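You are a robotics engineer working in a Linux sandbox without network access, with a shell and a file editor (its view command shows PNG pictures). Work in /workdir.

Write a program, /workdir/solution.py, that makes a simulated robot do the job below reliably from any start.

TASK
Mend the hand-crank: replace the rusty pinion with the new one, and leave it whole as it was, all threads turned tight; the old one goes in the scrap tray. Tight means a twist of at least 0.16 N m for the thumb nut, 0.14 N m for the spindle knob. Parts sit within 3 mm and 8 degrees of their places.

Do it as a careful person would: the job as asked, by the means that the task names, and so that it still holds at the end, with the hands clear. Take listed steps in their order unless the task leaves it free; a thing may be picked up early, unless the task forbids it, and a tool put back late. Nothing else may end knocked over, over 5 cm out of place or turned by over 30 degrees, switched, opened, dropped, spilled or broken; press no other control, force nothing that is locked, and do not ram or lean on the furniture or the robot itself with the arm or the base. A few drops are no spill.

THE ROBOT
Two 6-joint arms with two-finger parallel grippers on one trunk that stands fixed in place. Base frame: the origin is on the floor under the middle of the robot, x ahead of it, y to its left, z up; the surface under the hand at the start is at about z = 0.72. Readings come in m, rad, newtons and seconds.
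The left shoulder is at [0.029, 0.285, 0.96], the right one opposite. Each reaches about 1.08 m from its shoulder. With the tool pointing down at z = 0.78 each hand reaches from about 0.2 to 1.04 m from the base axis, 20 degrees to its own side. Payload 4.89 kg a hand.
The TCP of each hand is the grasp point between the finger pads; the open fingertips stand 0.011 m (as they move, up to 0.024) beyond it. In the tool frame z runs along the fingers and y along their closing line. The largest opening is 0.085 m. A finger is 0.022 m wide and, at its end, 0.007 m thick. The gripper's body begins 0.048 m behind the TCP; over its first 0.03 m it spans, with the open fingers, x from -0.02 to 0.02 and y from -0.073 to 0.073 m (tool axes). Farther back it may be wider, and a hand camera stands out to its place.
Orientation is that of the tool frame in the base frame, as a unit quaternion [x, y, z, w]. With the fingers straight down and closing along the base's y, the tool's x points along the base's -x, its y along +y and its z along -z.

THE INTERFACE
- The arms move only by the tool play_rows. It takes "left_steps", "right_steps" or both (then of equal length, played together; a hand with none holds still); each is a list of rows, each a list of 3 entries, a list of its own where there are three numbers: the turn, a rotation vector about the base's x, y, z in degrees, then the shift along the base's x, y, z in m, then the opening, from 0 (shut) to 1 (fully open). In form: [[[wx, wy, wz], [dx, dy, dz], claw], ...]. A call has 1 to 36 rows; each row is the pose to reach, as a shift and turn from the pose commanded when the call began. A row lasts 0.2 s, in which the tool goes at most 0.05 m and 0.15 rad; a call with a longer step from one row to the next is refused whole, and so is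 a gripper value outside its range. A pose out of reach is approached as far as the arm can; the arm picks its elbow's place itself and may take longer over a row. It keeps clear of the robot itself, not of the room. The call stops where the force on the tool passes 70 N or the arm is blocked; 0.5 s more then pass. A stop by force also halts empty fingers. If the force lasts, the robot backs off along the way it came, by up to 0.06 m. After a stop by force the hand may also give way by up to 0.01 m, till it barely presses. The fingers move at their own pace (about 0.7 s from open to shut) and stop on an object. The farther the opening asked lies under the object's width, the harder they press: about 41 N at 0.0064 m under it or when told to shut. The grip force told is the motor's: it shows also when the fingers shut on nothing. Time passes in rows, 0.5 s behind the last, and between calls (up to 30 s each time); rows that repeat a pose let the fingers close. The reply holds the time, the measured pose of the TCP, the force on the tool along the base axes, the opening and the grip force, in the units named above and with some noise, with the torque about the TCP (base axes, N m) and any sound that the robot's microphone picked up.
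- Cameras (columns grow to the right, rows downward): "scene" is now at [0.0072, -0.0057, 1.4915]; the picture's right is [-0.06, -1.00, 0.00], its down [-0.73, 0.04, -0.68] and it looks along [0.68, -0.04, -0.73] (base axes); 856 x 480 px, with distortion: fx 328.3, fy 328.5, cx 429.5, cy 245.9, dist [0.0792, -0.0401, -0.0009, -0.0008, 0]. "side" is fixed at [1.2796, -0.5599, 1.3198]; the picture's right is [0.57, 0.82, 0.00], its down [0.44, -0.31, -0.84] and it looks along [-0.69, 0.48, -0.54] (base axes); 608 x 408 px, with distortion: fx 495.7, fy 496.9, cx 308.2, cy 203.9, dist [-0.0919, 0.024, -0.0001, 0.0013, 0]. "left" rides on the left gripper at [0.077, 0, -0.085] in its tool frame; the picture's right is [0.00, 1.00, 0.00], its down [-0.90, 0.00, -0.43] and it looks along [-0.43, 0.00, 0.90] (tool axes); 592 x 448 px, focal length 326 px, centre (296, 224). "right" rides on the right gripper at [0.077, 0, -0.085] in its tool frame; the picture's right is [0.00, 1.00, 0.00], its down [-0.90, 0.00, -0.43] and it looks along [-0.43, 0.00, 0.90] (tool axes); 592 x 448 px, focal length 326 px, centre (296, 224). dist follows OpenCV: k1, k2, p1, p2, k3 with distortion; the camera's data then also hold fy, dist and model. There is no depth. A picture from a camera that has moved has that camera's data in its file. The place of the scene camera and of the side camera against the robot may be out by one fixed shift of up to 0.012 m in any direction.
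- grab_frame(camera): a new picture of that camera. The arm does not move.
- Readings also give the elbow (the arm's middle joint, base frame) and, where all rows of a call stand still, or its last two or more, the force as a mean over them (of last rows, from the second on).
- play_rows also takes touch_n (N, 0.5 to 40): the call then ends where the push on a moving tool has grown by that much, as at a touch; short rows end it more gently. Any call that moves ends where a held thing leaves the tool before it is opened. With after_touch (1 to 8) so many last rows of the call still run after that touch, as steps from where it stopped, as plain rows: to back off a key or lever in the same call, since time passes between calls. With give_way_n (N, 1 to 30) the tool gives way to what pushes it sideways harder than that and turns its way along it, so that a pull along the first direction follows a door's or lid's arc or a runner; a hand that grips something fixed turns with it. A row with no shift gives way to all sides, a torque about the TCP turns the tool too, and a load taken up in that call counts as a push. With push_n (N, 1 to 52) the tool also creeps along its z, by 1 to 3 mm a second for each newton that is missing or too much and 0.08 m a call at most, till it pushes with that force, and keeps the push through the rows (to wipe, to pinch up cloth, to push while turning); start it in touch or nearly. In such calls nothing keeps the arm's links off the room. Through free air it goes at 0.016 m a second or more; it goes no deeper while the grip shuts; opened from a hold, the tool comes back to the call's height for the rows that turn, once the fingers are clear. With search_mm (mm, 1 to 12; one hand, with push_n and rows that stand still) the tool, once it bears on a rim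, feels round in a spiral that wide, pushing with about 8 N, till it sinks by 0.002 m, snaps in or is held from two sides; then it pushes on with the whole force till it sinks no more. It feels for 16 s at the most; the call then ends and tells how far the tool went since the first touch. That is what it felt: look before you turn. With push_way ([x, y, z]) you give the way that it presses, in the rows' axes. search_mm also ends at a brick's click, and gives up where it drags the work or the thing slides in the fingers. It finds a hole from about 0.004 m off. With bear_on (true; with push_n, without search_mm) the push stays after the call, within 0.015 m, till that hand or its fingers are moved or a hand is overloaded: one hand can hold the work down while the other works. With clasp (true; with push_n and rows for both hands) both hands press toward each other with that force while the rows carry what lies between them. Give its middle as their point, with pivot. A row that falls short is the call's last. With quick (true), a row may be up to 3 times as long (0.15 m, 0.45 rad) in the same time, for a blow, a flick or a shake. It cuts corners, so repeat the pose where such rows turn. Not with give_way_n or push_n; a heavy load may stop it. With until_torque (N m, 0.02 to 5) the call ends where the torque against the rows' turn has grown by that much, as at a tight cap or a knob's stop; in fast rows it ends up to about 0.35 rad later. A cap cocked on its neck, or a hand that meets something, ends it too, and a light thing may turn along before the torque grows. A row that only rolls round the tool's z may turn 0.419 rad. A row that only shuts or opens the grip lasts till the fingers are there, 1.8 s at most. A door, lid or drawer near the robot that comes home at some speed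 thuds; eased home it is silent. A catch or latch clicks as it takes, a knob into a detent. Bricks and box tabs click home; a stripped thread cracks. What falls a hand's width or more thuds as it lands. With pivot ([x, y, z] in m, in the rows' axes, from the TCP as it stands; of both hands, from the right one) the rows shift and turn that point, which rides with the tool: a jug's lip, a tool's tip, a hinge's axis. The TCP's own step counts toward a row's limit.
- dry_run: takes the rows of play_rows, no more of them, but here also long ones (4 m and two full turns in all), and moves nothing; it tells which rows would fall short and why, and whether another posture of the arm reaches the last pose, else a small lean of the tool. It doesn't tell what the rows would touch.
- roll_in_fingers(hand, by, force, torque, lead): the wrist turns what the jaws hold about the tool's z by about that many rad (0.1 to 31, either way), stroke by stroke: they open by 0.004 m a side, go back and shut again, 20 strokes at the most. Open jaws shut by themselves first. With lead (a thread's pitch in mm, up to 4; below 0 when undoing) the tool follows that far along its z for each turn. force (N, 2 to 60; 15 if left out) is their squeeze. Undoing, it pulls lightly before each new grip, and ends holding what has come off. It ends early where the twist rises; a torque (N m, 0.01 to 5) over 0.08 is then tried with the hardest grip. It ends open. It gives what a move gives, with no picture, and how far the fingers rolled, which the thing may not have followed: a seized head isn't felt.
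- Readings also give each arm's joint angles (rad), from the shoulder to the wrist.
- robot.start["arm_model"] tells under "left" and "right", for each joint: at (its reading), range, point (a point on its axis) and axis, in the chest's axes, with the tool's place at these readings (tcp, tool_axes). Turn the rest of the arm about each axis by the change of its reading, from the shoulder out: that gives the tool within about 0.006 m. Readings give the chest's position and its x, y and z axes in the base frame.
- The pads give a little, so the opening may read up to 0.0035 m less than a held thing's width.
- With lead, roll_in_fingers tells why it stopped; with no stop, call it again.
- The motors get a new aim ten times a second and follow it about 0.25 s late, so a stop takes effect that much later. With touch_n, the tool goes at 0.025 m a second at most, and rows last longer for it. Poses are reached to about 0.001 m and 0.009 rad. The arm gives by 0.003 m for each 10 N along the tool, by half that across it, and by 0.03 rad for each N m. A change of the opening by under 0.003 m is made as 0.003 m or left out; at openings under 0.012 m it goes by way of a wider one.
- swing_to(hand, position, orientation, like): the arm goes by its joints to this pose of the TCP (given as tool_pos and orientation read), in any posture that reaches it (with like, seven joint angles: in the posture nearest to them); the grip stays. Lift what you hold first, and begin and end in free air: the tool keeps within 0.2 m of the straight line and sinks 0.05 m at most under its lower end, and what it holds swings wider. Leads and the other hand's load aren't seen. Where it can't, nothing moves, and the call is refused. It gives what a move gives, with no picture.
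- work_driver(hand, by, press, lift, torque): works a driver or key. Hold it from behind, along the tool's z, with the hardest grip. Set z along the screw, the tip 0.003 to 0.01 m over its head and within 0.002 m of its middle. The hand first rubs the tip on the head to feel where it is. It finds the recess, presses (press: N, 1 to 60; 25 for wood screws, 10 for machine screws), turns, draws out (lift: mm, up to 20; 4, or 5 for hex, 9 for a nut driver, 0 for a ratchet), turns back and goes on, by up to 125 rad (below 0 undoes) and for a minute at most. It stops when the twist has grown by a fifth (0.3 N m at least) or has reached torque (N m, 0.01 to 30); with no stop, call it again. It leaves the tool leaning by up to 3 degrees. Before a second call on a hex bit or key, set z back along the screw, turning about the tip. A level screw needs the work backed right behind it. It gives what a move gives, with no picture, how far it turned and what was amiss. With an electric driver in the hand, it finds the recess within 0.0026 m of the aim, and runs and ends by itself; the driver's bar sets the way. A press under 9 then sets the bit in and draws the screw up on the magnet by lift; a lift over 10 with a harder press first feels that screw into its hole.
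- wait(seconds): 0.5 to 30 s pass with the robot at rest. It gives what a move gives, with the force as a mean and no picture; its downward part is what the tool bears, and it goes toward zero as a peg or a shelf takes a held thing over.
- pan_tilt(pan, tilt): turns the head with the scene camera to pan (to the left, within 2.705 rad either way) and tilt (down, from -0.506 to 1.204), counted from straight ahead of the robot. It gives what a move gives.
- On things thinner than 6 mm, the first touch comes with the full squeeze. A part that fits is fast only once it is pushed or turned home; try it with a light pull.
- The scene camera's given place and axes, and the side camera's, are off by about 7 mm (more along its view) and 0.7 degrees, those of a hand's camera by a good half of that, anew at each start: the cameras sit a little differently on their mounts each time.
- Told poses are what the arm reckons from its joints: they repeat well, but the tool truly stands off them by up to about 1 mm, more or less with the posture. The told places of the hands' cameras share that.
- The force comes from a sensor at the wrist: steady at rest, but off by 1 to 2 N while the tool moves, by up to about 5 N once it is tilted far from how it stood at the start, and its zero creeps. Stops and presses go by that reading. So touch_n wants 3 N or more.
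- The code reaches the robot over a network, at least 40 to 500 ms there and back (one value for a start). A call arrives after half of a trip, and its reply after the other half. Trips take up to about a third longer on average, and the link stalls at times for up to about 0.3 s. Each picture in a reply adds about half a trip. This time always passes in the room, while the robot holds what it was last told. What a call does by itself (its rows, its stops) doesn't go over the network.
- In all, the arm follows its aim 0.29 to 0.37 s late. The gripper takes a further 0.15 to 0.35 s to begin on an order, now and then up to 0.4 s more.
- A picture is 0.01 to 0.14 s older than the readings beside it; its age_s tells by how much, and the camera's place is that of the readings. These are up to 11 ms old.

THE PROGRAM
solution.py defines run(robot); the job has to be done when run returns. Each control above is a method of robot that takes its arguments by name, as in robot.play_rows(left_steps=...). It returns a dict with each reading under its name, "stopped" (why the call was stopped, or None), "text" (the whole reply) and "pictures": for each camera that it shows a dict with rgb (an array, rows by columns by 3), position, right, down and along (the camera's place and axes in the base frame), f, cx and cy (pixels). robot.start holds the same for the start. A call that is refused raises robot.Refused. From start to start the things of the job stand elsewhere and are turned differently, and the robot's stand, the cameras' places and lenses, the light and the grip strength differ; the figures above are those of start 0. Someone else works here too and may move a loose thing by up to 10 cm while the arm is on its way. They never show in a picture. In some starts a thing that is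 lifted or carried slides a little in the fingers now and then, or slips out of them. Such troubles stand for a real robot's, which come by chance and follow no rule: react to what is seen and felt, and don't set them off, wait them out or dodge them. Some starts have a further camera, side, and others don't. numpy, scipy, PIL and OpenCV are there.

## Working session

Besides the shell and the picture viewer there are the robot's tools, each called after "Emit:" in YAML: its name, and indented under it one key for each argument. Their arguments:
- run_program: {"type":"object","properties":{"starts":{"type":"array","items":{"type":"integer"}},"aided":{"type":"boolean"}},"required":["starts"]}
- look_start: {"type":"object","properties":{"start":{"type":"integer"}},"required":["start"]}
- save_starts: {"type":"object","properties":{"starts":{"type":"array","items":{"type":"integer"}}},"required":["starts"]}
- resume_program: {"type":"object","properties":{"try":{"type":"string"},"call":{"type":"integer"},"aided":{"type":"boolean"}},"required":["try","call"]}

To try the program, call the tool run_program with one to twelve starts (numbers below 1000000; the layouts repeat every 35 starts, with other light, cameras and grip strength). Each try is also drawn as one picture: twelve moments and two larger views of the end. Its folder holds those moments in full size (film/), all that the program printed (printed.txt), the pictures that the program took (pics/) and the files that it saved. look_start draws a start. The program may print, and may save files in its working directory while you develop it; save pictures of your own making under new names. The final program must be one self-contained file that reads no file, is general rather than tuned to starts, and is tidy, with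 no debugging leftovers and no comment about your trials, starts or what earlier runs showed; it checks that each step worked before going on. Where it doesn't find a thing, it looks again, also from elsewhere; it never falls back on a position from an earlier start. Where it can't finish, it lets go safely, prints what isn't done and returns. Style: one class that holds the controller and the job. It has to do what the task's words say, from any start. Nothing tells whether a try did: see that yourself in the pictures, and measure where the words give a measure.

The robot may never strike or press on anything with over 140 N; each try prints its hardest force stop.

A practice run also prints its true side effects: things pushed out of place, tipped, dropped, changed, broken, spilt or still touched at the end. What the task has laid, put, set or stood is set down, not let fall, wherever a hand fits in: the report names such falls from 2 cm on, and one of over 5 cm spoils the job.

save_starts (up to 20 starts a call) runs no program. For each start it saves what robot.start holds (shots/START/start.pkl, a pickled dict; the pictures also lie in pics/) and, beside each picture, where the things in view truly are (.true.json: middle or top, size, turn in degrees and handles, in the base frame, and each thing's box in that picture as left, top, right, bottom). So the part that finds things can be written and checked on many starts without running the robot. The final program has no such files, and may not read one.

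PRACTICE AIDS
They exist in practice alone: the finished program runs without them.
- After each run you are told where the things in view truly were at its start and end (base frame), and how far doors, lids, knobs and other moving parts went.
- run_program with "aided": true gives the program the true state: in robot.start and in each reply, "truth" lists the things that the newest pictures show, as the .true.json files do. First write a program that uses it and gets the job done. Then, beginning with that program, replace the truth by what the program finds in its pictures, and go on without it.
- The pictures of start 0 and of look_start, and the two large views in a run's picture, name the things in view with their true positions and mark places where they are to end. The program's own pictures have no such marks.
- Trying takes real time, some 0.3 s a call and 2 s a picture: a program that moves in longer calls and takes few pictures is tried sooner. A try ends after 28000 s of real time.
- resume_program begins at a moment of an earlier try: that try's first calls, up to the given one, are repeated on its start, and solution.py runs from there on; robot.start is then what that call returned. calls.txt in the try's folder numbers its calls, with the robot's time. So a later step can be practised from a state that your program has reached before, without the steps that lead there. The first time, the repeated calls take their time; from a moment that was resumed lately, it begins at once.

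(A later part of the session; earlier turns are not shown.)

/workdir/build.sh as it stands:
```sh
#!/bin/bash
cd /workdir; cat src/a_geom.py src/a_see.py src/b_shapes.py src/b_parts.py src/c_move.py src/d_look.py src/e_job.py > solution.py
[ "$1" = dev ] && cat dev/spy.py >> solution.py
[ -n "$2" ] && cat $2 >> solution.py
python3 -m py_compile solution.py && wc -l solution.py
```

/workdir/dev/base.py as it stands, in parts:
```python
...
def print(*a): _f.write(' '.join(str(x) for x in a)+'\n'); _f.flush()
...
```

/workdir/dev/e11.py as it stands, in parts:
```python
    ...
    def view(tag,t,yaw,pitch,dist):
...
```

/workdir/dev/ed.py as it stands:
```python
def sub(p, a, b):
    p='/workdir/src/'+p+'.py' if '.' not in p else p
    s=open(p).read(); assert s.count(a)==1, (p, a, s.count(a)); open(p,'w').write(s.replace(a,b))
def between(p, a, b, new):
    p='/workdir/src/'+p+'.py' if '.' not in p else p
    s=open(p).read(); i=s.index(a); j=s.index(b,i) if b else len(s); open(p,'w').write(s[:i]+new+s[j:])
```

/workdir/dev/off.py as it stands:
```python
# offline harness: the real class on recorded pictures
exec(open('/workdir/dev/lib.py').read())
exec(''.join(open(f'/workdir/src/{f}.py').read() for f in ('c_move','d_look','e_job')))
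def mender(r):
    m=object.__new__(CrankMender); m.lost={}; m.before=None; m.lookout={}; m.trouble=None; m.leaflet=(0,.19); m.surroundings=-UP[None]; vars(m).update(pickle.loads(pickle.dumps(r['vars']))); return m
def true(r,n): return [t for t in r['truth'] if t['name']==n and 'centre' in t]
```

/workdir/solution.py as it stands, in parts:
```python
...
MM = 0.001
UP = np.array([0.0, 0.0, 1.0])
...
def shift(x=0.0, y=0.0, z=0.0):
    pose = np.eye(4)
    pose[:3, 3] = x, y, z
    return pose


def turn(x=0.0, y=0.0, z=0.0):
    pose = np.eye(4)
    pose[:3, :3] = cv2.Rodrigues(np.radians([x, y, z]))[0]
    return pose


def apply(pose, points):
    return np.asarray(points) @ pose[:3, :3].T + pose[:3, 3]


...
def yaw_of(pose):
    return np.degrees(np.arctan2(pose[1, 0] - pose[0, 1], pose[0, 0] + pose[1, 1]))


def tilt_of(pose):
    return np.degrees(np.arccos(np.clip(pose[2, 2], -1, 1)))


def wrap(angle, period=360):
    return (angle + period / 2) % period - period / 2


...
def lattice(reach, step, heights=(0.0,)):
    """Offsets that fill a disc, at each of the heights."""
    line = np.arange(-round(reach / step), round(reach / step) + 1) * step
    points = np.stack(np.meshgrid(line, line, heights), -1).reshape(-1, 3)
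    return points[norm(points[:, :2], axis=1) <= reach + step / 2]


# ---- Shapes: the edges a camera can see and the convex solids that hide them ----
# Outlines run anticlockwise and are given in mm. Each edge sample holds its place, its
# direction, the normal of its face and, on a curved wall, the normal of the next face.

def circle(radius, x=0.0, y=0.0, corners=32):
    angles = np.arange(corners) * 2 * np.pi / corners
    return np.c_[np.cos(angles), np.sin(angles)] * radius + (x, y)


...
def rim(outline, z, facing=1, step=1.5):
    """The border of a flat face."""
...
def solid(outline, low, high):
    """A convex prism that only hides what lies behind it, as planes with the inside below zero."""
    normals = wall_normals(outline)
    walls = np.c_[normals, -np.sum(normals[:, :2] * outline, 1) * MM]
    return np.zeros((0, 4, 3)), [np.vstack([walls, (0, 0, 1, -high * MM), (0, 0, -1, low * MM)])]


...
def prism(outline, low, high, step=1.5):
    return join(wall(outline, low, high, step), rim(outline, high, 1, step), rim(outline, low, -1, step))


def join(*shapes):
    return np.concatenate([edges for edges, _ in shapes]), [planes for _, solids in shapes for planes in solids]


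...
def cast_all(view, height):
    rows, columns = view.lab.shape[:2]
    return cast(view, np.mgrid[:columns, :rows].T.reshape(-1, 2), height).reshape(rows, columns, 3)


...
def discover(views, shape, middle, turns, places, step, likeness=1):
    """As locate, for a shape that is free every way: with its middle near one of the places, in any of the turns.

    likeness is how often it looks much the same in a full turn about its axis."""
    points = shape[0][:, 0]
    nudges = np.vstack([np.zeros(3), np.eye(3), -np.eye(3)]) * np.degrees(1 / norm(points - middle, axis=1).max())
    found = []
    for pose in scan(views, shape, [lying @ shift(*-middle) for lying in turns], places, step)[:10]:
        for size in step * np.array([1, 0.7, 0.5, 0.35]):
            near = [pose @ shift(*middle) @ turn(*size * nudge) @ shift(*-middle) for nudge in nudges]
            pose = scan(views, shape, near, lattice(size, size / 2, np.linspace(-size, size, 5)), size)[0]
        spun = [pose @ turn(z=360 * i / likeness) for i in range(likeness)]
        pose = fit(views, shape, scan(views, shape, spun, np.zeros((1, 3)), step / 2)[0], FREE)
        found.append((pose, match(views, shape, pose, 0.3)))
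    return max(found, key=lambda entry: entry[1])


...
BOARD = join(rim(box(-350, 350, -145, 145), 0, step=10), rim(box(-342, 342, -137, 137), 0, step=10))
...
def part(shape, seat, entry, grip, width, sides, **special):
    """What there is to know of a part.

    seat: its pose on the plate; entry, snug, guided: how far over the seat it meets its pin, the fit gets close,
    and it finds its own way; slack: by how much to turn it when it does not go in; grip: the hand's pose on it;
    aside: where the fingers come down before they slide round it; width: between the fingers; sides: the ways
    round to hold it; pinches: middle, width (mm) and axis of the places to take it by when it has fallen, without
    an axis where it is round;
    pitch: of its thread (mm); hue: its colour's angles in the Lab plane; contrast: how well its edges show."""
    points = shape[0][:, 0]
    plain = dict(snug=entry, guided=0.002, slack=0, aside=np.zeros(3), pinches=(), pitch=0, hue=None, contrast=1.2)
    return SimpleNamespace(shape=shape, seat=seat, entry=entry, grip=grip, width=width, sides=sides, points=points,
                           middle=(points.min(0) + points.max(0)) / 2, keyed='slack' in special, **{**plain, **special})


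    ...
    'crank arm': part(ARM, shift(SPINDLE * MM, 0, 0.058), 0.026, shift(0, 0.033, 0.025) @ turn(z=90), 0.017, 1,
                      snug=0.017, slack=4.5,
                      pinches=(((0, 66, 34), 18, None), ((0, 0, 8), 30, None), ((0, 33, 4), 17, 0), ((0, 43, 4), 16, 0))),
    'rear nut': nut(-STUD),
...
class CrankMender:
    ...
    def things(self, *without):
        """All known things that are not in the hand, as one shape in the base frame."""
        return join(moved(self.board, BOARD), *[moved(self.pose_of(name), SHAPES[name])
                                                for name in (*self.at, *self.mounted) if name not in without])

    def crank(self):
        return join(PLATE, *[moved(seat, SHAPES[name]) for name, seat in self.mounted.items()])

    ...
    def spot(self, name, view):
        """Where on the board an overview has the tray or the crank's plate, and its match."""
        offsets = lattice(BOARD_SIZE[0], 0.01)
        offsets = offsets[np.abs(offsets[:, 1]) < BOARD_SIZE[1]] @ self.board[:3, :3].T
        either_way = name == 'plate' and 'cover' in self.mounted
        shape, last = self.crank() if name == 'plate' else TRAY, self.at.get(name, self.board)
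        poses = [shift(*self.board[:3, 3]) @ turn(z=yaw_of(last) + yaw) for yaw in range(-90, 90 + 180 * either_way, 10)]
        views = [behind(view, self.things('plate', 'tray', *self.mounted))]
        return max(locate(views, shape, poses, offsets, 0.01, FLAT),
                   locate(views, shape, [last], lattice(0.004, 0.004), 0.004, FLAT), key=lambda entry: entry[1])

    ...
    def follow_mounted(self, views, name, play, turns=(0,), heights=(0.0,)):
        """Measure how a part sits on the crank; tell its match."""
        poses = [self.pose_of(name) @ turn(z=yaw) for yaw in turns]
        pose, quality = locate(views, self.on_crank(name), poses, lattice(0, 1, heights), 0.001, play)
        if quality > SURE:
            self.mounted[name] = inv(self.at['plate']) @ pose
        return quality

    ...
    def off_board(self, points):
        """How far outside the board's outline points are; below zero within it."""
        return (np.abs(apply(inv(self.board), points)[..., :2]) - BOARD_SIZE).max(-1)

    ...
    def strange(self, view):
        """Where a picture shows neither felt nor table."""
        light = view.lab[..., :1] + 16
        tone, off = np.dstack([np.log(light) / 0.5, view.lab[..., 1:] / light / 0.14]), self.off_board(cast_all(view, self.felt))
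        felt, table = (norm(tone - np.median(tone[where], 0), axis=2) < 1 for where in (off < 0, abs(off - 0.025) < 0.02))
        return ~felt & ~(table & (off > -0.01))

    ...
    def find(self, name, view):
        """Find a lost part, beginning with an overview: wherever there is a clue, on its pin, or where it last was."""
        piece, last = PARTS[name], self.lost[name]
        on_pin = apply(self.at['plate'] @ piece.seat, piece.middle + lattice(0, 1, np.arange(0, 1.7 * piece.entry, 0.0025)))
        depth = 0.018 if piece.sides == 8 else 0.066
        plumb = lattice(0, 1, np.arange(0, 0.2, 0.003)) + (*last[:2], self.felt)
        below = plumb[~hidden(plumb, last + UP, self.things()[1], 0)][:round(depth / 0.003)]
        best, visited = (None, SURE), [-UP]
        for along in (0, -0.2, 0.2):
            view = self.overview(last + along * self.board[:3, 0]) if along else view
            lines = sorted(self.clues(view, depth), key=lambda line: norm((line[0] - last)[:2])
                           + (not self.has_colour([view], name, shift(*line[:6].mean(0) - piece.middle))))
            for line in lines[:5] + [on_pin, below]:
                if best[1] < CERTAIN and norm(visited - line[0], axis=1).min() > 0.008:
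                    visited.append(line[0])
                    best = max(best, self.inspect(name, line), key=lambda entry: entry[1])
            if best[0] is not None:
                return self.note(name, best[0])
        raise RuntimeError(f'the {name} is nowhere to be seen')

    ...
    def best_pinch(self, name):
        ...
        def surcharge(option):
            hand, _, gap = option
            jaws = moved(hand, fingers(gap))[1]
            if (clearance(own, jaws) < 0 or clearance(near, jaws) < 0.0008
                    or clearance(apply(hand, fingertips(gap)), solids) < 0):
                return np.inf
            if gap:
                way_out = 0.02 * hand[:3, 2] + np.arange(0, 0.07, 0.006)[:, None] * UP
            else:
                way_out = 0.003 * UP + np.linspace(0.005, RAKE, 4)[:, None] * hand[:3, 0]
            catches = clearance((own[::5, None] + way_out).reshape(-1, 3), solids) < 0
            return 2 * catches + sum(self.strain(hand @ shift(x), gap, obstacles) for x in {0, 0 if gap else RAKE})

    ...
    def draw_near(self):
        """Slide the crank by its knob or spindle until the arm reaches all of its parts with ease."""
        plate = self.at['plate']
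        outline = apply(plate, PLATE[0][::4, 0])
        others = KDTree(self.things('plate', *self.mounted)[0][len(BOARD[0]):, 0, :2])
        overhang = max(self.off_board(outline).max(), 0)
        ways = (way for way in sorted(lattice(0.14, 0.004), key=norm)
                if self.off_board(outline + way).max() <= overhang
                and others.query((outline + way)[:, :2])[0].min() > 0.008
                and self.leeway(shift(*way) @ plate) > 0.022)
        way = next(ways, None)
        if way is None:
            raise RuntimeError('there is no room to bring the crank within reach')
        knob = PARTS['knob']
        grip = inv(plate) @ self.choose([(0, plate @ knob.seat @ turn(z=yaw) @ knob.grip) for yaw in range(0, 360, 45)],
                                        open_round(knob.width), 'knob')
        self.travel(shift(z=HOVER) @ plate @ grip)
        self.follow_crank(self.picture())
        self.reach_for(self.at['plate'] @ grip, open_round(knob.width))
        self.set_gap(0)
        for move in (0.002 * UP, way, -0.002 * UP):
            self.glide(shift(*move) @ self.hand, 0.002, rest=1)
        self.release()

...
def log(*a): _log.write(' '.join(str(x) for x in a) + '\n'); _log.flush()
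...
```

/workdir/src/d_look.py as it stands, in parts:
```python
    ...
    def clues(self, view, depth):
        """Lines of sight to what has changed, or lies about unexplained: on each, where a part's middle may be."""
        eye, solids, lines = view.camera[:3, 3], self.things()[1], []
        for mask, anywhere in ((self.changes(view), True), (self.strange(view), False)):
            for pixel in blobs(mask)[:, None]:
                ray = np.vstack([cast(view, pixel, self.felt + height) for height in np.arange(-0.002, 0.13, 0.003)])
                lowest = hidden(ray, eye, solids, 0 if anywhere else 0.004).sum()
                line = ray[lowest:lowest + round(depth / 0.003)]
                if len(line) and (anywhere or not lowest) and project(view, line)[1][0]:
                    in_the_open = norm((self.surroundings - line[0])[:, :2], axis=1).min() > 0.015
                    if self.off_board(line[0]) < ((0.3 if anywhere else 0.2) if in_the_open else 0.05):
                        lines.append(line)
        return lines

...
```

View /workdir/m0.png

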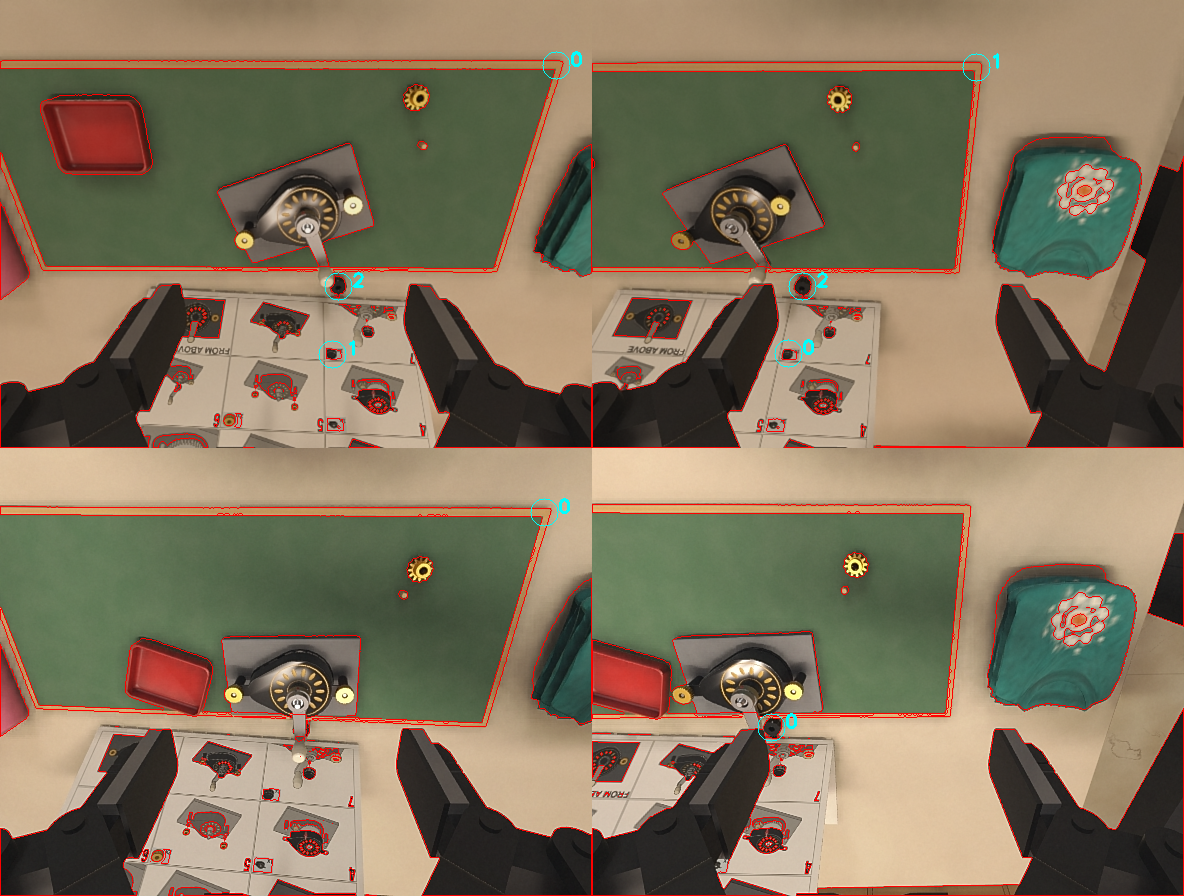

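```bash
cd /workdir && python3 - <<'E'
exec(open('dev/ed.py').read())
f='src/d_look.py'
sub(f,'''norm((self.surroundings - line[0])[:, :2], axis=1).min() > 0.015''','''KDTree(self.surroundings[:, :2]).query(ray[:, :2])[0].min() > 0.015''')
E
./build.sh; awk 'length>120{print FILENAME":"FNR": "length": "$0}' src/*.py
```

```text
1571 solution.py
src/b_parts.py:19: 121:                 guided=0.0075, slack=9, pinches=(((0, 0, 5), 27, None), ((0, 0, 18), 16.5, None), ((0, 0, 11.5), 23, 2)),
src/b_parts.py:46: 122:                       pinches=(((0, 66, 34), 18, None), ((0, 0, 8), 30, None), ((0, 33, 4), 17, 0), ((0, 43, 4), 16, 0))),
src/b_shapes.py:48: 130: PINION = join(prism(circle(8.2), 9, 23, 1), solid(circle(8.4), 0, 10), rim(circle(4.3), 22.7, step=1), rim(circle(4.3), 0, -1, 1),
src/c_move.py:130: 128:         return [KDTree(np.vstack([points, -UP])) for points in (self.things(*without)[0][len(BOARD[0]):, 0], self.surroundings)]
src/c_move.py:167: 122:         swing = (last.heading + wrap(yaw_of(goal) - last.heading)) - (first.heading + wrap(yaw_of(start) - first.heading))
src/d_look.py:61: 121:         poses = [shift(*self.board[:3, 3]) @ turn(z=yaw_of(last) + yaw) for yaw in range(-90, 90 + 180 * either_way, 10)]
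src/d_look.py:105: 121:             return shift(*numbers[:3] * MM) @ turn(*numbers[3:6]), plate @ shift(*numbers[6:9] * MM) @ turn(z=numbers[9])
src/d_look.py:191: 129:         tone, off = np.dstack([np.log(light) / 0.5, view.lab[..., 1:] / light / 0.14]), self.off_board(cast_all(view, self.felt))
src/d_look.py:192: 122:         felt, table = (norm(tone - np.median(tone[where], 0), axis=2) < 1 for where in (off < 0, abs(off - 0.025) < 0.02))
src/d_look.py:232: 124:         on_pin = apply(self.at['plate'] @ piece.seat, piece.middle + lattice(0, 1, np.arange(0, 1.7 * piece.entry, 0.0025)))
src/d_look.py:271: 123:         waiting = [other for other in ('cover', 'crank arm') if other in self.mounted and 'new pinion' not in self.mounted]
src/d_look.py:283: 123:                 options += [(cost[i], shift(*spots[i]) @ turn(z=yaw) @ piece.grip) for i in np.flatnonzero(margin > 0.009)]
src/e_job.py:33: 122:                         yield cost + (12 - play) / 8, (shift(z=lift) @ hand @ turn(z=way_round), width, width + play * MM)
src/e_job.py:231: 121:             fall = max(apply(pose, piece.middle)[2] - apply(pose, piece.points)[:, 2].min() - piece.middle[2] - 0.008, 0)
```

```bash
cd /workdir && python3 - <<'E'
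exec(open('dev/ed.py').read())
sub('b_parts','''                guided=0.0075, slack=9, pinches=(((0, 0, 5), 27, None), ((0, 0, 18), 16.5, None), ((0, 0, 11.5), 23, 2)),
                hue=hue, contrast=contrast)''','''                guided=0.0075, slack=9, hue=hue, contrast=contrast,
                pinches=(((0, 0, 5), 27, None), ((0, 0, 18), 16.5, None), ((0, 0, 11.5), 23, 2)))''')
sub('b_parts','''                      snug=0.017, slack=4.5,
                      pinches=(((0, 66, 34), 18, None), ((0, 0, 8), 30, None), ((0, 33, 4), 17, 0), ((0, 43, 4), 16, 0))),''','''                      snug=0.017, slack=4.5, pinches=(((0, 66, 34), 18, None), ((0, 0, 8), 30, None),
                                                      ((0, 33, 4), 17, 0), ((0, 43, 4), 16, 0))),''')
between('b_parts','''    seat: its pose on the plate;''','''    points = shape[0][:, 0]''','''    seat: its pose on the plate
    entry, snug, guided: how far over the seat it meets its pin, the fit gets close, and it finds its own way
    slack: by how much to turn it when it does not go in
    grip, width, sides: the hand's pose on it, its width between the fingers, and the ways round to hold it
    aside: where the fingers come down before they slide round it
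    pinches: middle, width (mm) and axis (None where round) of the places to take it by when it has fallen
    pitch: of its thread (mm)
    hue, contrast: its colour's angles in the Lab plane, and how well its edges show"""
''')
sub('b_shapes','''PINION = join(prism(circle(8.2), 9, 23, 1), solid(circle(8.4), 0, 10), rim(circle(4.3), 22.7, step=1), rim(circle(4.3), 0, -1, 1),
''','''PINION = join(prism(circle(8.2), 9, 23, 1), solid(circle(8.4), 0, 10),
              rim(circle(4.3), 22.7, step=1), rim(circle(4.3), 0, -1, 1),
''')
sub('c_move','''        return [KDTree(np.vstack([points, -UP])) for points in (self.things(*without)[0][len(BOARD[0]):, 0], self.surroundings)]''',
'''        return [KDTree(np.vstack([points, -UP])) for points in (self.points_of_things(*without), self.surroundings)]''')
sub('c_move','''    def crank(self):''','''    def points_of_things(self, *without):
        """The edge points of the known things, less those of the board they lie on."""
        return self.things(*without)[0][len(BOARD[0]):, 0]

    def crank(self):''')
sub('e_job','''KDTree(self.things('plate', *self.mounted)[0][len(BOARD[0]):, 0, :2])''','''KDTree(self.points_of_things('plate', *self.mounted)[:, :2])''')
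sub('c_move','''        swing = (last.heading + wrap(yaw_of(goal) - last.heading)) - (first.heading + wrap(yaw_of(start) - first.heading))
''','''        swing = last.heading - first.heading + wrap(yaw_of(goal) - last.heading) - wrap(yaw_of(start) - first.heading)
''')
f='d_look'
sub(f,'''        either_way = name == 'plate' and 'cover' in self.mounted
''','''        yaws = range(-90, 270 if name == 'plate' and 'cover' in self.mounted else 90, 10)
''')
sub(f,'''for yaw in range(-90, 90 + 180 * either_way, 10)]''','''for yaw in yaws]''')
sub(f,'''            return shift(*numbers[:3] * MM) @ turn(*numbers[3:6]), plate @ shift(*numbers[6:9] * MM) @ turn(z=numbers[9])
''','''            return (shift(*numbers[:3] * MM) @ turn(*numbers[3:6]),
                    plate @ shift(*numbers[6:9] * MM) @ turn(z=numbers[9]))
''')
between(f,'''        light = view.lab[..., :1] + 16
''','''        return ~felt''','''        light, off = view.lab[..., :1] + 16, self.off_board(cast_all(view, self.felt))
        tone = np.dstack([np.log(light) / 0.5, view.lab[..., 1:] / light / 0.14])
        felt, table = (norm(tone - np.median(tone[where], 0), axis=2) < 1
                       for where in (off < 0, abs(off - 0.025) < 0.02))
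''')
sub(f,'''        on_pin = apply(self.at['plate'] @ piece.seat, piece.middle + lattice(0, 1, np.arange(0, 1.7 * piece.entry, 0.0025)))
''','''        on_pin = apply(self.at['plate'] @ piece.seat, piece.middle + column(np.arange(0, 1.7 * piece.entry, 0.0025)))
''')
sub(f,'''lattice(0, 1, np.arange(0, 0.2, 0.003))''','''column(np.arange(0, 0.2, 0.003))''')
sub(f,'''lattice(0, 1, heights)''','''column(heights)''')
sub('e_job','''np.arange(0, 0.07, 0.006)[:, None] * UP''','''column(np.arange(0, 0.07, 0.006))''')
sub('a_geom','''

# ---- Shapes:''','''

def column(heights):
    return np.outer(heights, UP)


# ---- Shapes:''')
sub(f,'''        waiting = [other for other in ('cover', 'crank arm') if other in self.mounted and 'new pinion' not in self.mounted]
''','''        waiting = [other for other in ('cover', 'crank arm')
                   if other in self.mounted and 'new pinion' not in self.mounted]
''')
sub(f,'''                options += [(cost[i], shift(*spots[i]) @ turn(z=yaw) @ piece.grip) for i in np.flatnonzero(margin > 0.009)]
''','''                options += [(cost[i], shift(*spots[i]) @ turn(z=yaw) @ piece.grip)
                            for i in np.flatnonzero(margin > 0.009)]
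''')
sub('e_job','''                        yield cost + (12 - play) / 8, (shift(z=lift) @ hand @ turn(z=way_round), width, width + play * MM)
''','''                        grasp = shift(z=lift) @ hand @ turn(z=way_round)
                        yield cost + (12 - play) / 8, (grasp, width, width + play * MM)
''')
sub('e_job','''            fall = max(apply(pose, piece.middle)[2] - apply(pose, piece.points)[:, 2].min() - piece.middle[2] - 0.008, 0)
            options.append((tilt_of(pose) / 12 + abs(towards) / 120 + askew / 20 + fall / MM, hand))
''','''            fall = apply(pose, piece.middle)[2] - apply(pose, piece.points)[:, 2].min() - piece.middle[2]
            options.append((tilt_of(pose) / 12 + abs(towards) / 120 + askew / 20 + max(fall / MM - 8, 0), hand))
''')
E
./build.sh; awk 'length>120{print FILENAME":"FNR": "length": "$0}' src/*.py
python3 - <<'E'
import ast,re
s=open('/workdir/solution.py').read(); t=ast.parse(s)
names=[n.name for n in ast.walk(t) if isinstance(n,(ast.FunctionDef,ast.ClassDef))]+[x.id for n in t.body if isinstance(n,ast.Assign) for x in ast.walk(n.targets[0]) if isinstance(x,ast.Name)]
print('unused',[n for n in names if len(re.findall(r'\b'+n+r'\b',s))<2])
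import builtins
defined=set(dir(builtins))|{x.id for x in ast.walk(t) if isinstance(x,ast.Name) and isinstance(x.ctx,ast.Store)}|set(names)|{a.arg for a in ast.walk(t) if isinstance(a,ast.arg)}|{(a.asname or a.name) for a in ast.walk(t) if isinstance(a,ast.alias)}
print('undefined',{x.id for x in ast.walk(t) if isinstance(x,ast.Name)}-defined)
E
cat dev/t_geo.py | head -40
```

```text
1587 solution.py
unused ['__init__']
undefined {'mishap'}
# geometric feasibility in every layout, with the true places
exec(open('/workdir/dev/off.py').read())
LF={}
for d in glob.glob('data/r2*/*'):
    for x in pickle.load(open(d+'/shots.pkl','rb'))[:12]:
        for t in true(x,'crank leaflet'): LF[int(d.split('/')[-1])%35]=t
_l=locate
for s in range(35):
    d=pickle.load(open(f'shots/{s}/start.pkl','rb')); T=truth.load(s); locate=_l
    R=SimpleNamespace(start=d,pan_tilt=lambda **k:d,wait=lambda **k:d,grab_frame=lambda **k:d); m=CrankMender(R); m.find_board()
    l=T.get('crank leaflet') or LF[s]; locate=lambda *a:(shift(*l['centre'][:2],.727)@turn(z=l['yaw'])@shift(y=-.0965),1); m.map_surroundings(None,.01)
    p=T['crank back plate']; m.at['plate']=shift(*p['centre'][:2],.727)@turn(z=p['yaw']); m.mounted={n:PARTS[n].seat for n in (*OVER_THE_PINION,'rusty pinion')}; m.mounted['gear']=shift(-.013,0,.016)
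    t=T['scrap tray top']; m.at['tray']=shift(*t['top'][:2],.727)@turn(z=t['yaw'])
    m.side=m.better_arm(); o=[s,m.side[0],round(m.leeway(m.at['plate'])*1000)]
    if m.leeway(m.at['plate'])<.015:
        G=[]; m.travel=m.follow_crank=m.picture=m.reach_for=m.set_gap=m.release=lambda *a:0; m.glide=lambda g,*a,**k:G.append(g-m.hand)
        try: m.draw_near(); m.at['plate']=shift(*G[1][:3,3])@m.at['plate']; o.append('draw%d'%(norm(G[1][:3,3])*1000))
        except RuntimeError as e: o.append(str(e))
    for n in OVER_THE_PINION:
        try: m.grip_on(n)
        except RuntimeError: o.append('NO '+n)
        m.forget(n)
    n='rusty pinion'
    for m.side in sorted(OUTWARD,key=lambda k:k!=m.side):
        try: h=m.over_tray(n,inv(PARTS[n].grip)); o.append('%s t%d sp%d lee%d'%(m.side[0],tilt_of(h)+.5,m.posture(h).spare*1000,m.leeway(m.at['plate'],names=[n])*1000)); break
        except RuntimeError: o.append('X')
    print(*o,end=' | ' if s%3<2 else '\n')
```

```bash
cd /workdir && python3 dev/t_geo.py 2>&1 | tail -13; rm -rf src_r27; cp -r src src_r27; ./build.sh dev; tail -3 solution.py | cut -c1-100; python3 -c "import solution"
```

```text
0 r 130 r t5 sp32 lee167 | 1 r 180 r t0 sp47 lee211 | 2 l 1 draw21 l t35 sp9 lee56
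3 r 105 r t15 sp33 lee141 | 4 r 21 r t0 sp151 lee86 | 5 l 27 l t30 sp25 lee62
6 r 28 r t25 sp30 lee55 | 7 r 107 r t10 sp29 lee145 | 8 r 74 r t15 sp22 lee108
9 r 55 r t20 sp37 lee80 | 10 l 25 l t35 sp10 lee59 | 11 r 48 r t0 sp223 lee70
12 l 0 draw23 l t35 sp13 lee40 | 13 r 82 r t0 sp249 lee135 | 14 r 138 r t0 sp35 lee176
15 l 30 l t15 sp24 lee36 | 16 l 59 l t0 sp35 lee83 | 17 r 71 r t25 sp30 lee108
18 r 114 r t5 sp33 lee151 | 19 l 52 l t10 sp39 lee71 | 20 r 60 r t20 sp37 lee92
21 r 49 r t20 sp26 lee86 | 22 r 72 r t0 sp281 lee127 | 23 l 4 draw37 X r t35 sp12 lee54
24 r 25 r t30 sp30 lee61 | 25 r 51 r t25 sp26 lee85 | 26 r 122 r t0 sp280 lee185
27 l 12 draw11 l t35 sp18 lee59 | 28 r 57 r t10 sp42 lee94 | 29 r 145 r t0 sp96 lee161
30 r 106 r t15 sp25 lee136 | 31 r 41 r t20 sp19 lee68 | 32 l 68 l t0 sp40 lee87
33 r 176 r t0 sp36 lee200 | 34 r 81 r t10 sp32 lee118 | 1655 solution.py
    except Exception: log(traceback.format_exc()); print('CRASH', traceback.format_exc()[-200:])
    finally:
        pickle.dump(m.shots, open('shots.pkl', 'wb')); print('cpu %.0f wall %s+%.0f' % (time.process
```

Emit:
run_program:
  starts: [100,101,102,103,104,105,106,107,108,109,110,111]
  aided: false

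```text
start 100: the program ran to its end; ended at 1952 s after 478 calls; force stops 0; side effects: none; picture: runs/027_start100/film.png
truly, at the start (base frame, m): crank back plate middle [0.748, -0.093, 0.769], turned -15.0 degrees; large gear middle [0.735, -0.09, 0.772], turned -15.0 degrees; new pinion middle [0.586, -0.158, 0.738], turned 163.0 degrees; gear cover middle [0.748, -0.093, 0.758], turned -15.0 degrees; crank arm middle [0.743, -0.061, 0.807], turned -15.0 degrees; thumb nut middle [0.679, -0.075, 0.778], turned -15.0 degrees; thumb nut middle [0.816, -0.112, 0.778], turned -15.0 degrees; spindle knob middle [0.735, -0.09, 0.809], turned -15.0 degrees; scrap tray top [0.952, -0.047, 0.731], turned -54.0 degrees; teal pile middle [0.337, 0.007, 0.77], turned -4.0 degrees; folded baby t-shirt middle [0.339, 0.014, 0.75], turned -3.0 degrees; crank leaflet middle [0.85, 0.232, 0.853], turned -6.0 degrees; folded baby t-shirt middle [0.337, 0.009, 0.73], turned -5.0 degrees
truly, at the end (base frame, m): crank back plate middle [0.747, -0.094, 0.769], turned -15.0 degrees; large gear middle [0.735, -0.091, 0.772], turned -15.0 degrees; new pinion middle [0.782, -0.103, 0.754], turned 119.0 degrees; gear cover middle [0.747, -0.094, 0.758], turned -15.0 degrees; crank arm middle [0.743, -0.062, 0.807], turned -17.0 degrees; thumb nut middle [0.679, -0.075, 0.778], turned -10.0 degrees; thumb nut middle [0.816, -0.112, 0.778], turned -68.0 degrees; spindle knob middle [0.735, -0.09, 0.809], turned -49.0 degrees; rusty pinion middle [0.952, -0.047, 0.742], turned 39.0 degrees; scrap tray top [0.952, -0.047, 0.731], turned -54.0 degrees
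cpu 45 wall 13:08:52+5236 ['t1154 front nut has slipped out of the fingers']

start 101: the program ran to its end; ended at 1817 s after 441 calls; force stops 0; side effects: none; picture: runs/027_start101/film.png
truly, at the start (base frame, m): crank back plate middle [0.789, -0.019, 0.769], turned -18.0 degrees; large gear middle [0.776, -0.015, 0.772], turned -18.0 degrees; new pinion middle [0.657, -0.149, 0.738], turned 175.0 degrees; gear cover middle [0.789, -0.019, 0.758], turned -18.0 degrees; crank arm middle [0.786, 0.014, 0.807], turned -18.0 degrees; thumb nut middle [0.721, 0.003, 0.778], turned -18.0 degrees; thumb nut middle [0.856, -0.041, 0.778], turned -18.0 degrees; spindle knob middle [0.776, -0.015, 0.809], turned -18.0 degrees; scrap tray top [0.989, -0.072, 0.731], turned 2.0 degrees; crank leaflet middle [0.733, 0.259, 0.853], turned -2.0 degrees; green felt board middle [0.787, -0.019, 0.73], turned 2.0 degrees; teal pile middle [0.316, -0.015, 0.77], turned 2.0 degrees; folded baby t-shirt middle [0.317, -0.008, 0.75], turned 2.0 degrees; folded baby t-shirt middle [0.316, -0.012, 0.73], turned 1.0 degrees
truly, at the end (base frame, m): crank back plate middle [0.788, -0.019, 0.769], turned -18.0 degrees; large gear middle [0.776, -0.015, 0.772], turned -18.0 degrees; new pinion middle [0.822, -0.03, 0.754], turned 145.0 degrees; gear cover middle [0.789, -0.02, 0.758], turned -18.0 degrees; crank arm middle [0.786, 0.013, 0.807], turned -19.0 degrees; thumb nut middle [0.721, 0.003, 0.778], turned -171.0 degrees; thumb nut middle [0.856, -0.041, 0.778], turned 140.0 degrees; spindle knob middle [0.776, -0.015, 0.809], turned 24.0 degrees; rusty pinion middle [0.988, -0.072, 0.742], turned 36.0 degrees; scrap tray top [0.989, -0.072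, 0.731], turned 2.0 degrees
cpu 40 wall 13:10:19+5014 []

start 102: the program ran to its end; ended at 1893 s after 462 calls; force stops 0; side effects: none; picture: runs/027_start102/film.png
truly, at the start (base frame, m): crank back plate middle [0.814, 0.096, 0.769], turned -86.0 degrees; large gear middle [0.813, 0.109, 0.772], turned -86.0 degrees; new pinion middle [0.616, 0.136, 0.737], turned -100.0 degrees; gear cover middle [0.814, 0.096, 0.758], turned -86.0 degrees; crank arm middle [0.843, 0.111, 0.807], turned -86.0 degrees; thumb nut middle [0.808, 0.167, 0.778], turned -86.0 degrees; thumb nut middle [0.819, 0.025, 0.778], turned -86.0 degrees; spindle knob middle [0.813, 0.109, 0.809], turned -86.0 degrees; scrap tray top [0.744, -0.142, 0.731], turned -26.0 degrees; teal pile middle [0.78, 0.407, 0.77], turned -88.0 degrees; folded baby t-shirt middle [0.787, 0.406, 0.75], turned -87.0 degrees; folded baby t-shirt middle [0.782, 0.407, 0.73], turned -88.0 degrees; scrap tray middle [0.744, -0.142, 0.738], turned -26.0 degrees
truly, at the end (base frame, m): crank back plate middle [0.813, 0.096, 0.769], turned -86.0 degrees; large gear middle [0.812, 0.109, 0.772], turned -85.0 degrees; new pinion middle [0.816, 0.061, 0.754], turned -101.0 degrees; gear cover middle [0.813, 0.096, 0.758], turned -85.0 degrees; crank arm middle [0.842, 0.11, 0.807], turned -88.0 degrees; thumb nut middle [0.808, 0.167, 0.778], turned 69.0 degrees; thumb nut middle [0.819, 0.025, 0.778], turned 161.0 degrees; spindle knob middle [0.812, 0.109, 0.809], turned -147.0 degrees; rusty pinion middle [0.743, -0.142, 0.742], turned -8.0 degrees; scrap tray top [0.744, -0.142, 0.731], turned -26.0 degrees
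cpu 43 wall 13:08:52+4839 []

start 103: the program ran to its end; ended at 1765 s after 440 calls; force stops 0; side effects: none; picture: runs/027_start103/film.png
truly, at the start (base frame, m): crank back plate middle [0.679, -0.08, 0.769], turned -27.0 degrees; large gear middle [0.667, -0.074, 0.772], turned -27.0 degrees; new pinion middle [0.547, -0.232, 0.738], turned -21.0 degrees; gear cover middle [0.679, -0.08, 0.758], turned -27.0 degrees; crank arm middle [0.681, -0.047, 0.807], turned -27.0 degrees; thumb nut middle [0.616, -0.047, 0.778], turned -27.0 degrees; thumb nut middle [0.742, -0.112, 0.778], turned -27.0 degrees; spindle knob middle [0.667, -0.074, 0.809], turned -27.0 degrees; scrap tray top [0.921, -0.197, 0.731], turned -4.0 degrees; crank leaflet middle [0.692, 0.166, 0.853], turned -8.0 degrees; green felt board middle [0.726, -0.122, 0.73], turned -4.0 degrees; scrap tray middle [0.921, -0.197, 0.738], turned -4.0 degrees
truly, at the end (base frame, m): crank back plate middle [0.678, -0.08, 0.769], turned -27.0 degrees; large gear middle [0.666, -0.074, 0.772], turned -27.0 degrees; new pinion middle [0.709, -0.096, 0.754], turned -42.0 degrees; gear cover middle [0.678, -0.08, 0.758], turned -27.0 degrees; crank arm middle [0.681, -0.048, 0.807], turned -29.0 degrees; thumb nut middle [0.615, -0.048, 0.778], turned 127.0 degrees; thumb nut middle [0.741, -0.113, 0.778], turned 128.0 degrees; spindle knob middle [0.667, -0.074, 0.809], turned -73.0 degrees; rusty pinion middle [0.923, -0.197, 0.742], turned 29.0 degrees; scrap tray top [0.921, -0.197, 0.731], turned -5.0 degrees
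cpu 40 wall 13:09:36+4856 []

start 104: the program ran to its end; ended at 1773 s after 440 calls; force stops 0; side effects: none; picture: runs/027_start104/film.png
truly, at the start (base frame, m): crank back plate middle [0.73, -0.036, 0.769], turned 41.0 degrees; large gear middle [0.72, -0.044, 0.772], turned 41.0 degrees; new pinion middle [0.563, -0.16, 0.738], turned 145.0 degrees; gear cover middle [0.73, -0.036, 0.758], turned 41.0 degrees; crank arm middle [0.701, -0.021, 0.807], turned 41.0 degrees; thumb nut middle [0.676, -0.082, 0.778], turned 41.0 degrees; thumb nut middle [0.784, 0.011, 0.778], turned 41.0 degrees; spindle knob middle [0.72, -0.044, 0.809], turned 41.0 degrees; scrap tray top [0.942, -0.099, 0.731], turned 3.0 degrees; crank leaflet middle [0.653, 0.243, 0.853], turned 0.0 degrees
truly, at the end (base frame, m): crank back plate middle [0.73, -0.036, 0.769], turned 41.0 degrees; large gear middle [0.72, -0.044, 0.772], turned 41.0 degrees; new pinion middle [0.757, -0.013, 0.754], turned 176.0 degrees; gear cover middle [0.731, -0.036, 0.758], turned 41.0 degrees; crank arm middle [0.702, -0.021, 0.807], turned 38.0 degrees; thumb nut middle [0.676, -0.082, 0.778], turned 16.0 degrees; thumb nut middle [0.784, 0.011, 0.778], turned 45.0 degrees; spindle knob middle [0.72, -0.044, 0.809], turned 10.0 degrees; rusty pinion middle [0.943, -0.097, 0.742], turned 37.0 degrees; scrap tray top [0.942, -0.099, 0.731], turned 3.0 degrees
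cpu 40 wall 13:10:17+4908 []

start 105: the program ran to its end; ended at 1805 s after 439 calls; force stops 0; side effects: none; picture: runs/027_start105/film.png
truly, at the start (base frame, m): crank back plate middle [0.71, -0.102, 0.769], turned 34.0 degrees; large gear middle [0.699, -0.109, 0.772], turned 34.0 degrees; new pinion middle [0.551, -0.199, 0.738], turned 106.0 degrees; gear cover middle [0.71, -0.102, 0.758], turned 34.0 degrees; crank arm middle [0.682, -0.084, 0.807], turned 34.0 degrees; thumb nut middle [0.651, -0.141, 0.778], turned 34.0 degrees; thumb nut middle [0.769, -0.062, 0.778], turned 34.0 degrees; spindle knob middle [0.699, -0.109, 0.809], turned 34.0 degrees; scrap tray top [0.906, -0.069, 0.731], turned 33.0 degrees; crank leaflet middle [0.814, 0.183, 0.853], turned -7.0 degrees; green felt board middle [0.773, -0.094, 0.73], turned -6.0 degrees; teal pile middle [0.31, -0.023, 0.77], turned -6.0 degrees; scrap tray middle [0.906, -0.069, 0.738], turned 33.0 degrees; folded baby t-shirt middle [0.312, -0.016, 0.75], turned -5.0 degrees
truly, at the end (base frame, m): crank back plate middle [0.71, -0.102, 0.769], turned 34.0 degrees; large gear middle [0.699, -0.109, 0.772], turned 34.0 degrees; new pinion middle [0.739, -0.083, 0.754], turned 137.0 degrees; gear cover middle [0.71, -0.102, 0.758], turned 34.0 degrees; crank arm middle [0.683, -0.084, 0.807], turned 32.0 degrees; thumb nut middle [0.65, -0.141, 0.778], turned 39.0 degrees; thumb nut middle [0.769, -0.063, 0.778], turned 101.0 degrees; spindle knob middle [0.699, -0.109, 0.809], turned 34.0 degrees; rusty pinion middle [0.905, -0.07, 0.742], turned 37.0 degrees; scrap tray top [0.906, -0.069, 0.731], turned 33.0 degrees
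cpu 40 wall 13:09:34+4765 []

start 106: the program ran to its end; ended at 1750 s after 440 calls; force stops 0; side effects: none; picture: runs/027_start106/film.png
truly, at the start (base frame, m): crank back plate middle [0.675, -0.135, 0.769], turned 0.0 degrees; large gear middle [0.662, -0.135, 0.772], turned 0.0 degrees; new pinion middle [0.509, -0.201, 0.738], turned -172.0 degrees; gear cover middle [0.675, -0.135, 0.758], turned 0.0 degrees; crank arm middle [0.662, -0.105, 0.807], turned 0.0 degrees; thumb nut middle [0.604, -0.135, 0.778], turned 0.0 degrees; thumb nut middle [0.746, -0.135, 0.778], turned 0.0 degrees; spindle knob middle [0.662, -0.135, 0.809], turned 0.0 degrees; scrap tray top [0.868, -0.076, 0.731], turned -82.0 degrees; crank leaflet middle [0.705, 0.17, 0.853], turned 3.0 degrees; green felt board middle [0.719, -0.117, 0.73], turned -2.0 degrees; teal pile middle [0.251, -0.082, 0.77], turned -2.0 degrees; folded baby t-shirt middle [0.253, -0.075, 0.75], turned -1.0 degrees
truly, at the end (base frame, m): crank back plate middle [0.675, -0.135, 0.769], turned 0.0 degrees; large gear middle [0.662, -0.135, 0.772], turned -1.0 degrees; new pinion middle [0.71, -0.135, 0.754], turned 165.0 degrees; gear cover middle [0.675, -0.135, 0.758], turned 0.0 degrees; crank arm middle [0.662, -0.105, 0.807], turned -2.0 degrees; thumb nut middle [0.604, -0.135, 0.778], turned -36.0 degrees; thumb nut middle [0.746, -0.135, 0.778], turned -20.0 degrees; spindle knob middle [0.662, -0.135, 0.809], turned -2.0 degrees; rusty pinion middle [0.868, -0.076, 0.742], turned 37.0 degrees; scrap tray top [0.868, -0.076, 0.731], turned -82.0 degrees
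cpu 41 wall 13:10:14+4748 []

start 107: the program ran to its end; ended at 1890 s after 474 calls; force stops 0; side effects: none; picture: runs/027_start107/film.png
truly, at the start (base frame, m): crank back plate middle [0.824, 0.029, 0.769], turned 0.0 degrees; large gear middle [0.811, 0.029, 0.772], turned 0.0 degrees; new pinion middle [0.669, -0.071, 0.738], turned 157.0 degrees; gear cover middle [0.824, 0.029, 0.758], turned 0.0 degrees; crank arm middle [0.811, 0.059, 0.807], turned 0.0 degrees; thumb nut middle [0.753, 0.029, 0.778], turned 0.0 degrees; thumb nut middle [0.895, 0.029, 0.778], turned 0.0 degrees; spindle knob middle [0.811, 0.029, 0.809], turned 0.0 degrees; scrap tray top [1.022, 0.026, 0.731], turned -64.0 degrees; crank leaflet middle [0.944, 0.266, 0.853], turned -3.0 degrees; teal pile middle [0.393, 0.036, 0.77], turned -4.0 degrees; folded baby t-shirt middle [0.396, 0.043, 0.75], turned -4.0 degrees; folded baby t-shirt middle [0.394, 0.039, 0.73], turned -5.0 degrees
truly, at the end (base frame, m): crank back plate middle [0.807, 0.036, 0.769], turned -1.0 degrees; large gear middle [0.793, 0.036, 0.772], turned 0.0 degrees; new pinion middle [0.842, 0.035, 0.754], turned 164.0 degrees; gear cover middle [0.806, 0.035, 0.758], turned -1.0 degrees; crank arm middle [0.794, 0.066, 0.807], turned -2.0 degrees; thumb nut middle [0.736, 0.036, 0.778], turned -85.0 degrees; thumb nut middle [0.878, 0.035, 0.778], turned -24.0 degrees; spindle knob middle [0.794, 0.036, 0.809], turned 28.0 degrees; rusty pinion middle [1.024, 0.024, 0.742], turned -67.0 degrees; scrap tray top [1.022, 0.026, 0.731], turned -64.0 degrees
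cpu 43 wall 13:09:34+5193 []

start 108: the program ran to its end; ended at 2000 s after 500 calls; force stops 0; side effects: none; picture: runs/027_start108/film.png
truly, at the start (base frame, m): crank back plate middle [0.688, -0.01, 0.769], turned 18.0 degrees; large gear middle [0.676, -0.015, 0.772], turned 18.0 degrees; new pinion middle [0.551, -0.076, 0.738], turned -41.0 degrees; gear cover middle [0.688, -0.01, 0.758], turned 18.0 degrees; crank arm middle [0.666, 0.014, 0.807], turned 18.0 degrees; thumb nut middle [0.621, -0.033, 0.778], turned 18.0 degrees; thumb nut middle [0.755, 0.012, 0.778], turned 18.0 degrees; spindle knob middle [0.676, -0.015, 0.809], turned 18.0 degrees; scrap tray top [0.956, -0.08, 0.731], turned 4.0 degrees; crank leaflet middle [0.682, 0.253, 0.853], turned 10.0 degrees; green felt board middle [0.753, -0.033, 0.73], turned 4.0 degrees
truly, at the end (base frame, m): crank back plate middle [0.688, -0.011, 0.769], turned 18.0 degrees; large gear middle [0.675, -0.015, 0.772], turned 19.0 degrees; new pinion middle [0.722, 0.0, 0.754], turned -58.0 degrees; gear cover middle [0.687, -0.011, 0.758], turned 19.0 degrees; crank arm middle [0.666, 0.014, 0.807], turned 17.0 degrees; thumb nut middle [0.62, -0.033, 0.778], turned 52.0 degrees; thumb nut middle [0.755, 0.012, 0.778], turned -6.0 degrees; spindle knob middle [0.675, -0.015, 0.809], turned 106.0 degrees; rusty pinion middle [0.957, -0.079, 0.742], turned 37.0 degrees; scrap tray top [0.956, -0.08, 0.731], turned 4.0 degrees
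cpu 69 wall 13:09:36+5116 []

start 109: the program ran to its end; ended at 1498 s after 485 calls; force stops 0; side effects: none; picture: runs/027_start109/film.png
truly, at the start (base frame, m): crank back plate middle [0.826, -0.031, 0.769], turned -99.0 degrees; large gear middle [0.828, -0.018, 0.772], turned -99.0 degrees; new pinion middle [0.769, 0.217, 0.738], turned -30.0 degrees; gear cover middle [0.826, -0.031, 0.758], turned -99.0 degrees; crank arm middle [0.858, -0.023, 0.807], turned -99.0 degrees; thumb nut middle [0.838, 0.039, 0.778], turned -99.0 degrees; thumb nut middle [0.814, -0.101, 0.778], turned -99.0 degrees; spindle knob middle [0.828, -0.018, 0.809], turned -99.0 degrees; scrap tray top [0.805, -0.205, 0.731], turned -96.0 degrees; scrap tray middle [0.805, -0.205, 0.738], turned -96.0 degrees
truly, at the end (base frame, m): crank back plate middle [0.826, -0.031, 0.769], turned -99.0 degrees; large gear middle [0.828, -0.018, 0.772], turned -99.0 degrees; new pinion middle [0.82, -0.066, 0.754], turned 5.0 degrees; gear cover middle [0.955, -0.263, 0.741], turned -91.0 degrees; crank arm middle [0.88, -0.312, 0.749], turned -94.0 degrees; thumb nut middle [0.808, 0.102, 0.733], turned -95.0 degrees; thumb nut middle [0.877, -0.242, 0.733], turned 178.0 degrees; spindle knob middle [0.784, -0.296, 0.734], turned 131.0 degrees; rusty pinion middle [0.804, -0.204, 0.742], turned -151.0 degrees; scrap tray top [0.805, -0.205, 0.731], turned -96.0 degrees
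Stopped because the hand has no room or reach there. Not done: put on the cover, put on the front nut, put on the rear nut, put on the crank arm, put on the knob.
cpu 58 wall 13:10:17+3015 ['t1100 cover is not where it was', 't1142 hand has no room or reach there', 't1212 hand has no room or reach there', 't1234 hand has no room or reach there', 't1259 hand has no room or reach there', 't1281 hand has no room or reach there', 't1304 hand has no room or reach there', 't1328 hand has no room or reach there', 't1351 hand has no room or reach there', 't1372 hand has no room or reach there', 't1395 hand has no room or reach there', 't1417 hand has no room or reach there', 't1440 hand has no room or reach there', 't1462 hand has no room or reach there', 't1487 hand has no room or reach there']

start 110: the program ran to its end; ended at 1834 s after 475 calls; force stops 0; side effects: none; picture: runs/027_start110/film.png
truly, at the start (base frame, m): crank back plate middle [0.831, 0.118, 0.769], turned -4.0 degrees; large gear middle [0.819, 0.119, 0.772], turned -4.0 degrees; new pinion middle [0.611, 0.046, 0.738], turned -173.0 degrees; gear cover middle [0.831, 0.118, 0.758], turned -4.0 degrees; crank arm middle [0.821, 0.149, 0.807], turned -4.0 degrees; thumb nut middle [0.761, 0.123, 0.778], turned -4.0 degrees; thumb nut middle [0.902, 0.113, 0.778], turned -4.0 degrees; spindle knob middle [0.819, 0.119, 0.809], turned -4.0 degrees; scrap tray top [1.011, 0.05, 0.731], turned 6.0 degrees; crank leaflet middle [0.713, 0.376, 0.853], turned 6.0 degrees; green felt board middle [0.805, 0.087, 0.73], turned 6.0 degrees
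truly, at the end (base frame, m): crank back plate middle [0.831, 0.117, 0.769], turned -4.0 degrees; large gear middle [0.818, 0.118, 0.772], turned -3.0 degrees; new pinion middle [0.866, 0.115, 0.754], turned -112.0 degrees; gear cover middle [0.83, 0.118, 0.758], turned -4.0 degrees; crank arm middle [0.82, 0.148, 0.807], turned -5.0 degrees; thumb nut middle [0.76, 0.122, 0.778], turned 33.0 degrees; thumb nut middle [0.902, 0.113, 0.778], turned -85.0 degrees; spindle knob middle [0.818, 0.118, 0.809], turned -37.0 degrees; rusty pinion middle [1.014, 0.048, 0.742], turned -81.0 degrees; scrap tray top [1.011, 0.049, 0.731], turned 6.0 degrees; crank leaflet middle [0.713, 0.376, 0.853], turned 6.0 degrees
cpu 46 wall 13:08:53+5176 ['t1021 cover is not where it was']

start 111: the program ran to its end; ended at 1772 s after 442 calls; force stops 0; side effects: none; picture: runs/027_start111/film.png
truly, at the start (base frame, m): crank back plate middle [0.822, -0.056, 0.769], turned -20.0 degrees; large gear middle [0.809, -0.051, 0.772], turned -20.0 degrees; new pinion middle [0.678, -0.157, 0.738], turned -63.0 degrees; gear cover middle [0.822, -0.056, 0.758], turned -20.0 degrees; crank arm middle [0.82, -0.023, 0.807], turned -20.0 degrees; thumb nut middle [0.755, -0.031, 0.778], turned -20.0 degrees; thumb nut middle [0.888, -0.08, 0.778], turned -20.0 degrees; spindle knob middle [0.809, -0.051, 0.809], turned -20.0 degrees; scrap tray top [1.001, -0.083, 0.731], turned 2.0 degrees; crank leaflet middle [0.798, 0.248, 0.853], turned 4.0 degrees; teal pile middle [0.331, -0.018, 0.77], turned 2.0 degrees; folded baby t-shirt middle [0.332, -0.011, 0.75], turned 2.0 degrees; folded baby t-shirt middle [0.331, -0.016, 0.73], turned 1.0 degrees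; green felt board middle [0.8, -0.028, 0.73], turned 2.0 degrees
truly, at the end (base frame, m): crank back plate middle [0.821, -0.056, 0.769], turned -20.0 degrees; large gear middle [0.809, -0.052, 0.772], turned -20.0 degrees; new pinion middle [0.854, -0.069, 0.754], turned -96.0 degrees; gear cover middle [0.821, -0.056, 0.758], turned -20.0 degrees; crank arm middle [0.819, -0.023, 0.807], turned -21.0 degrees; thumb nut middle [0.755, -0.032, 0.778], turned 140.0 degrees; thumb nut middle [0.888, -0.081, 0.778], turned -15.0 degrees; spindle knob middle [0.809, -0.052, 0.809], turned 23.0 degrees; rusty pinion middle [1.005, -0.081, 0.742], turned 125.0 degrees; scrap tray top [1.001, -0.083, 0.731], turned 2.0 degrees
cpu 41 wall 13:08:53+4694 []
```

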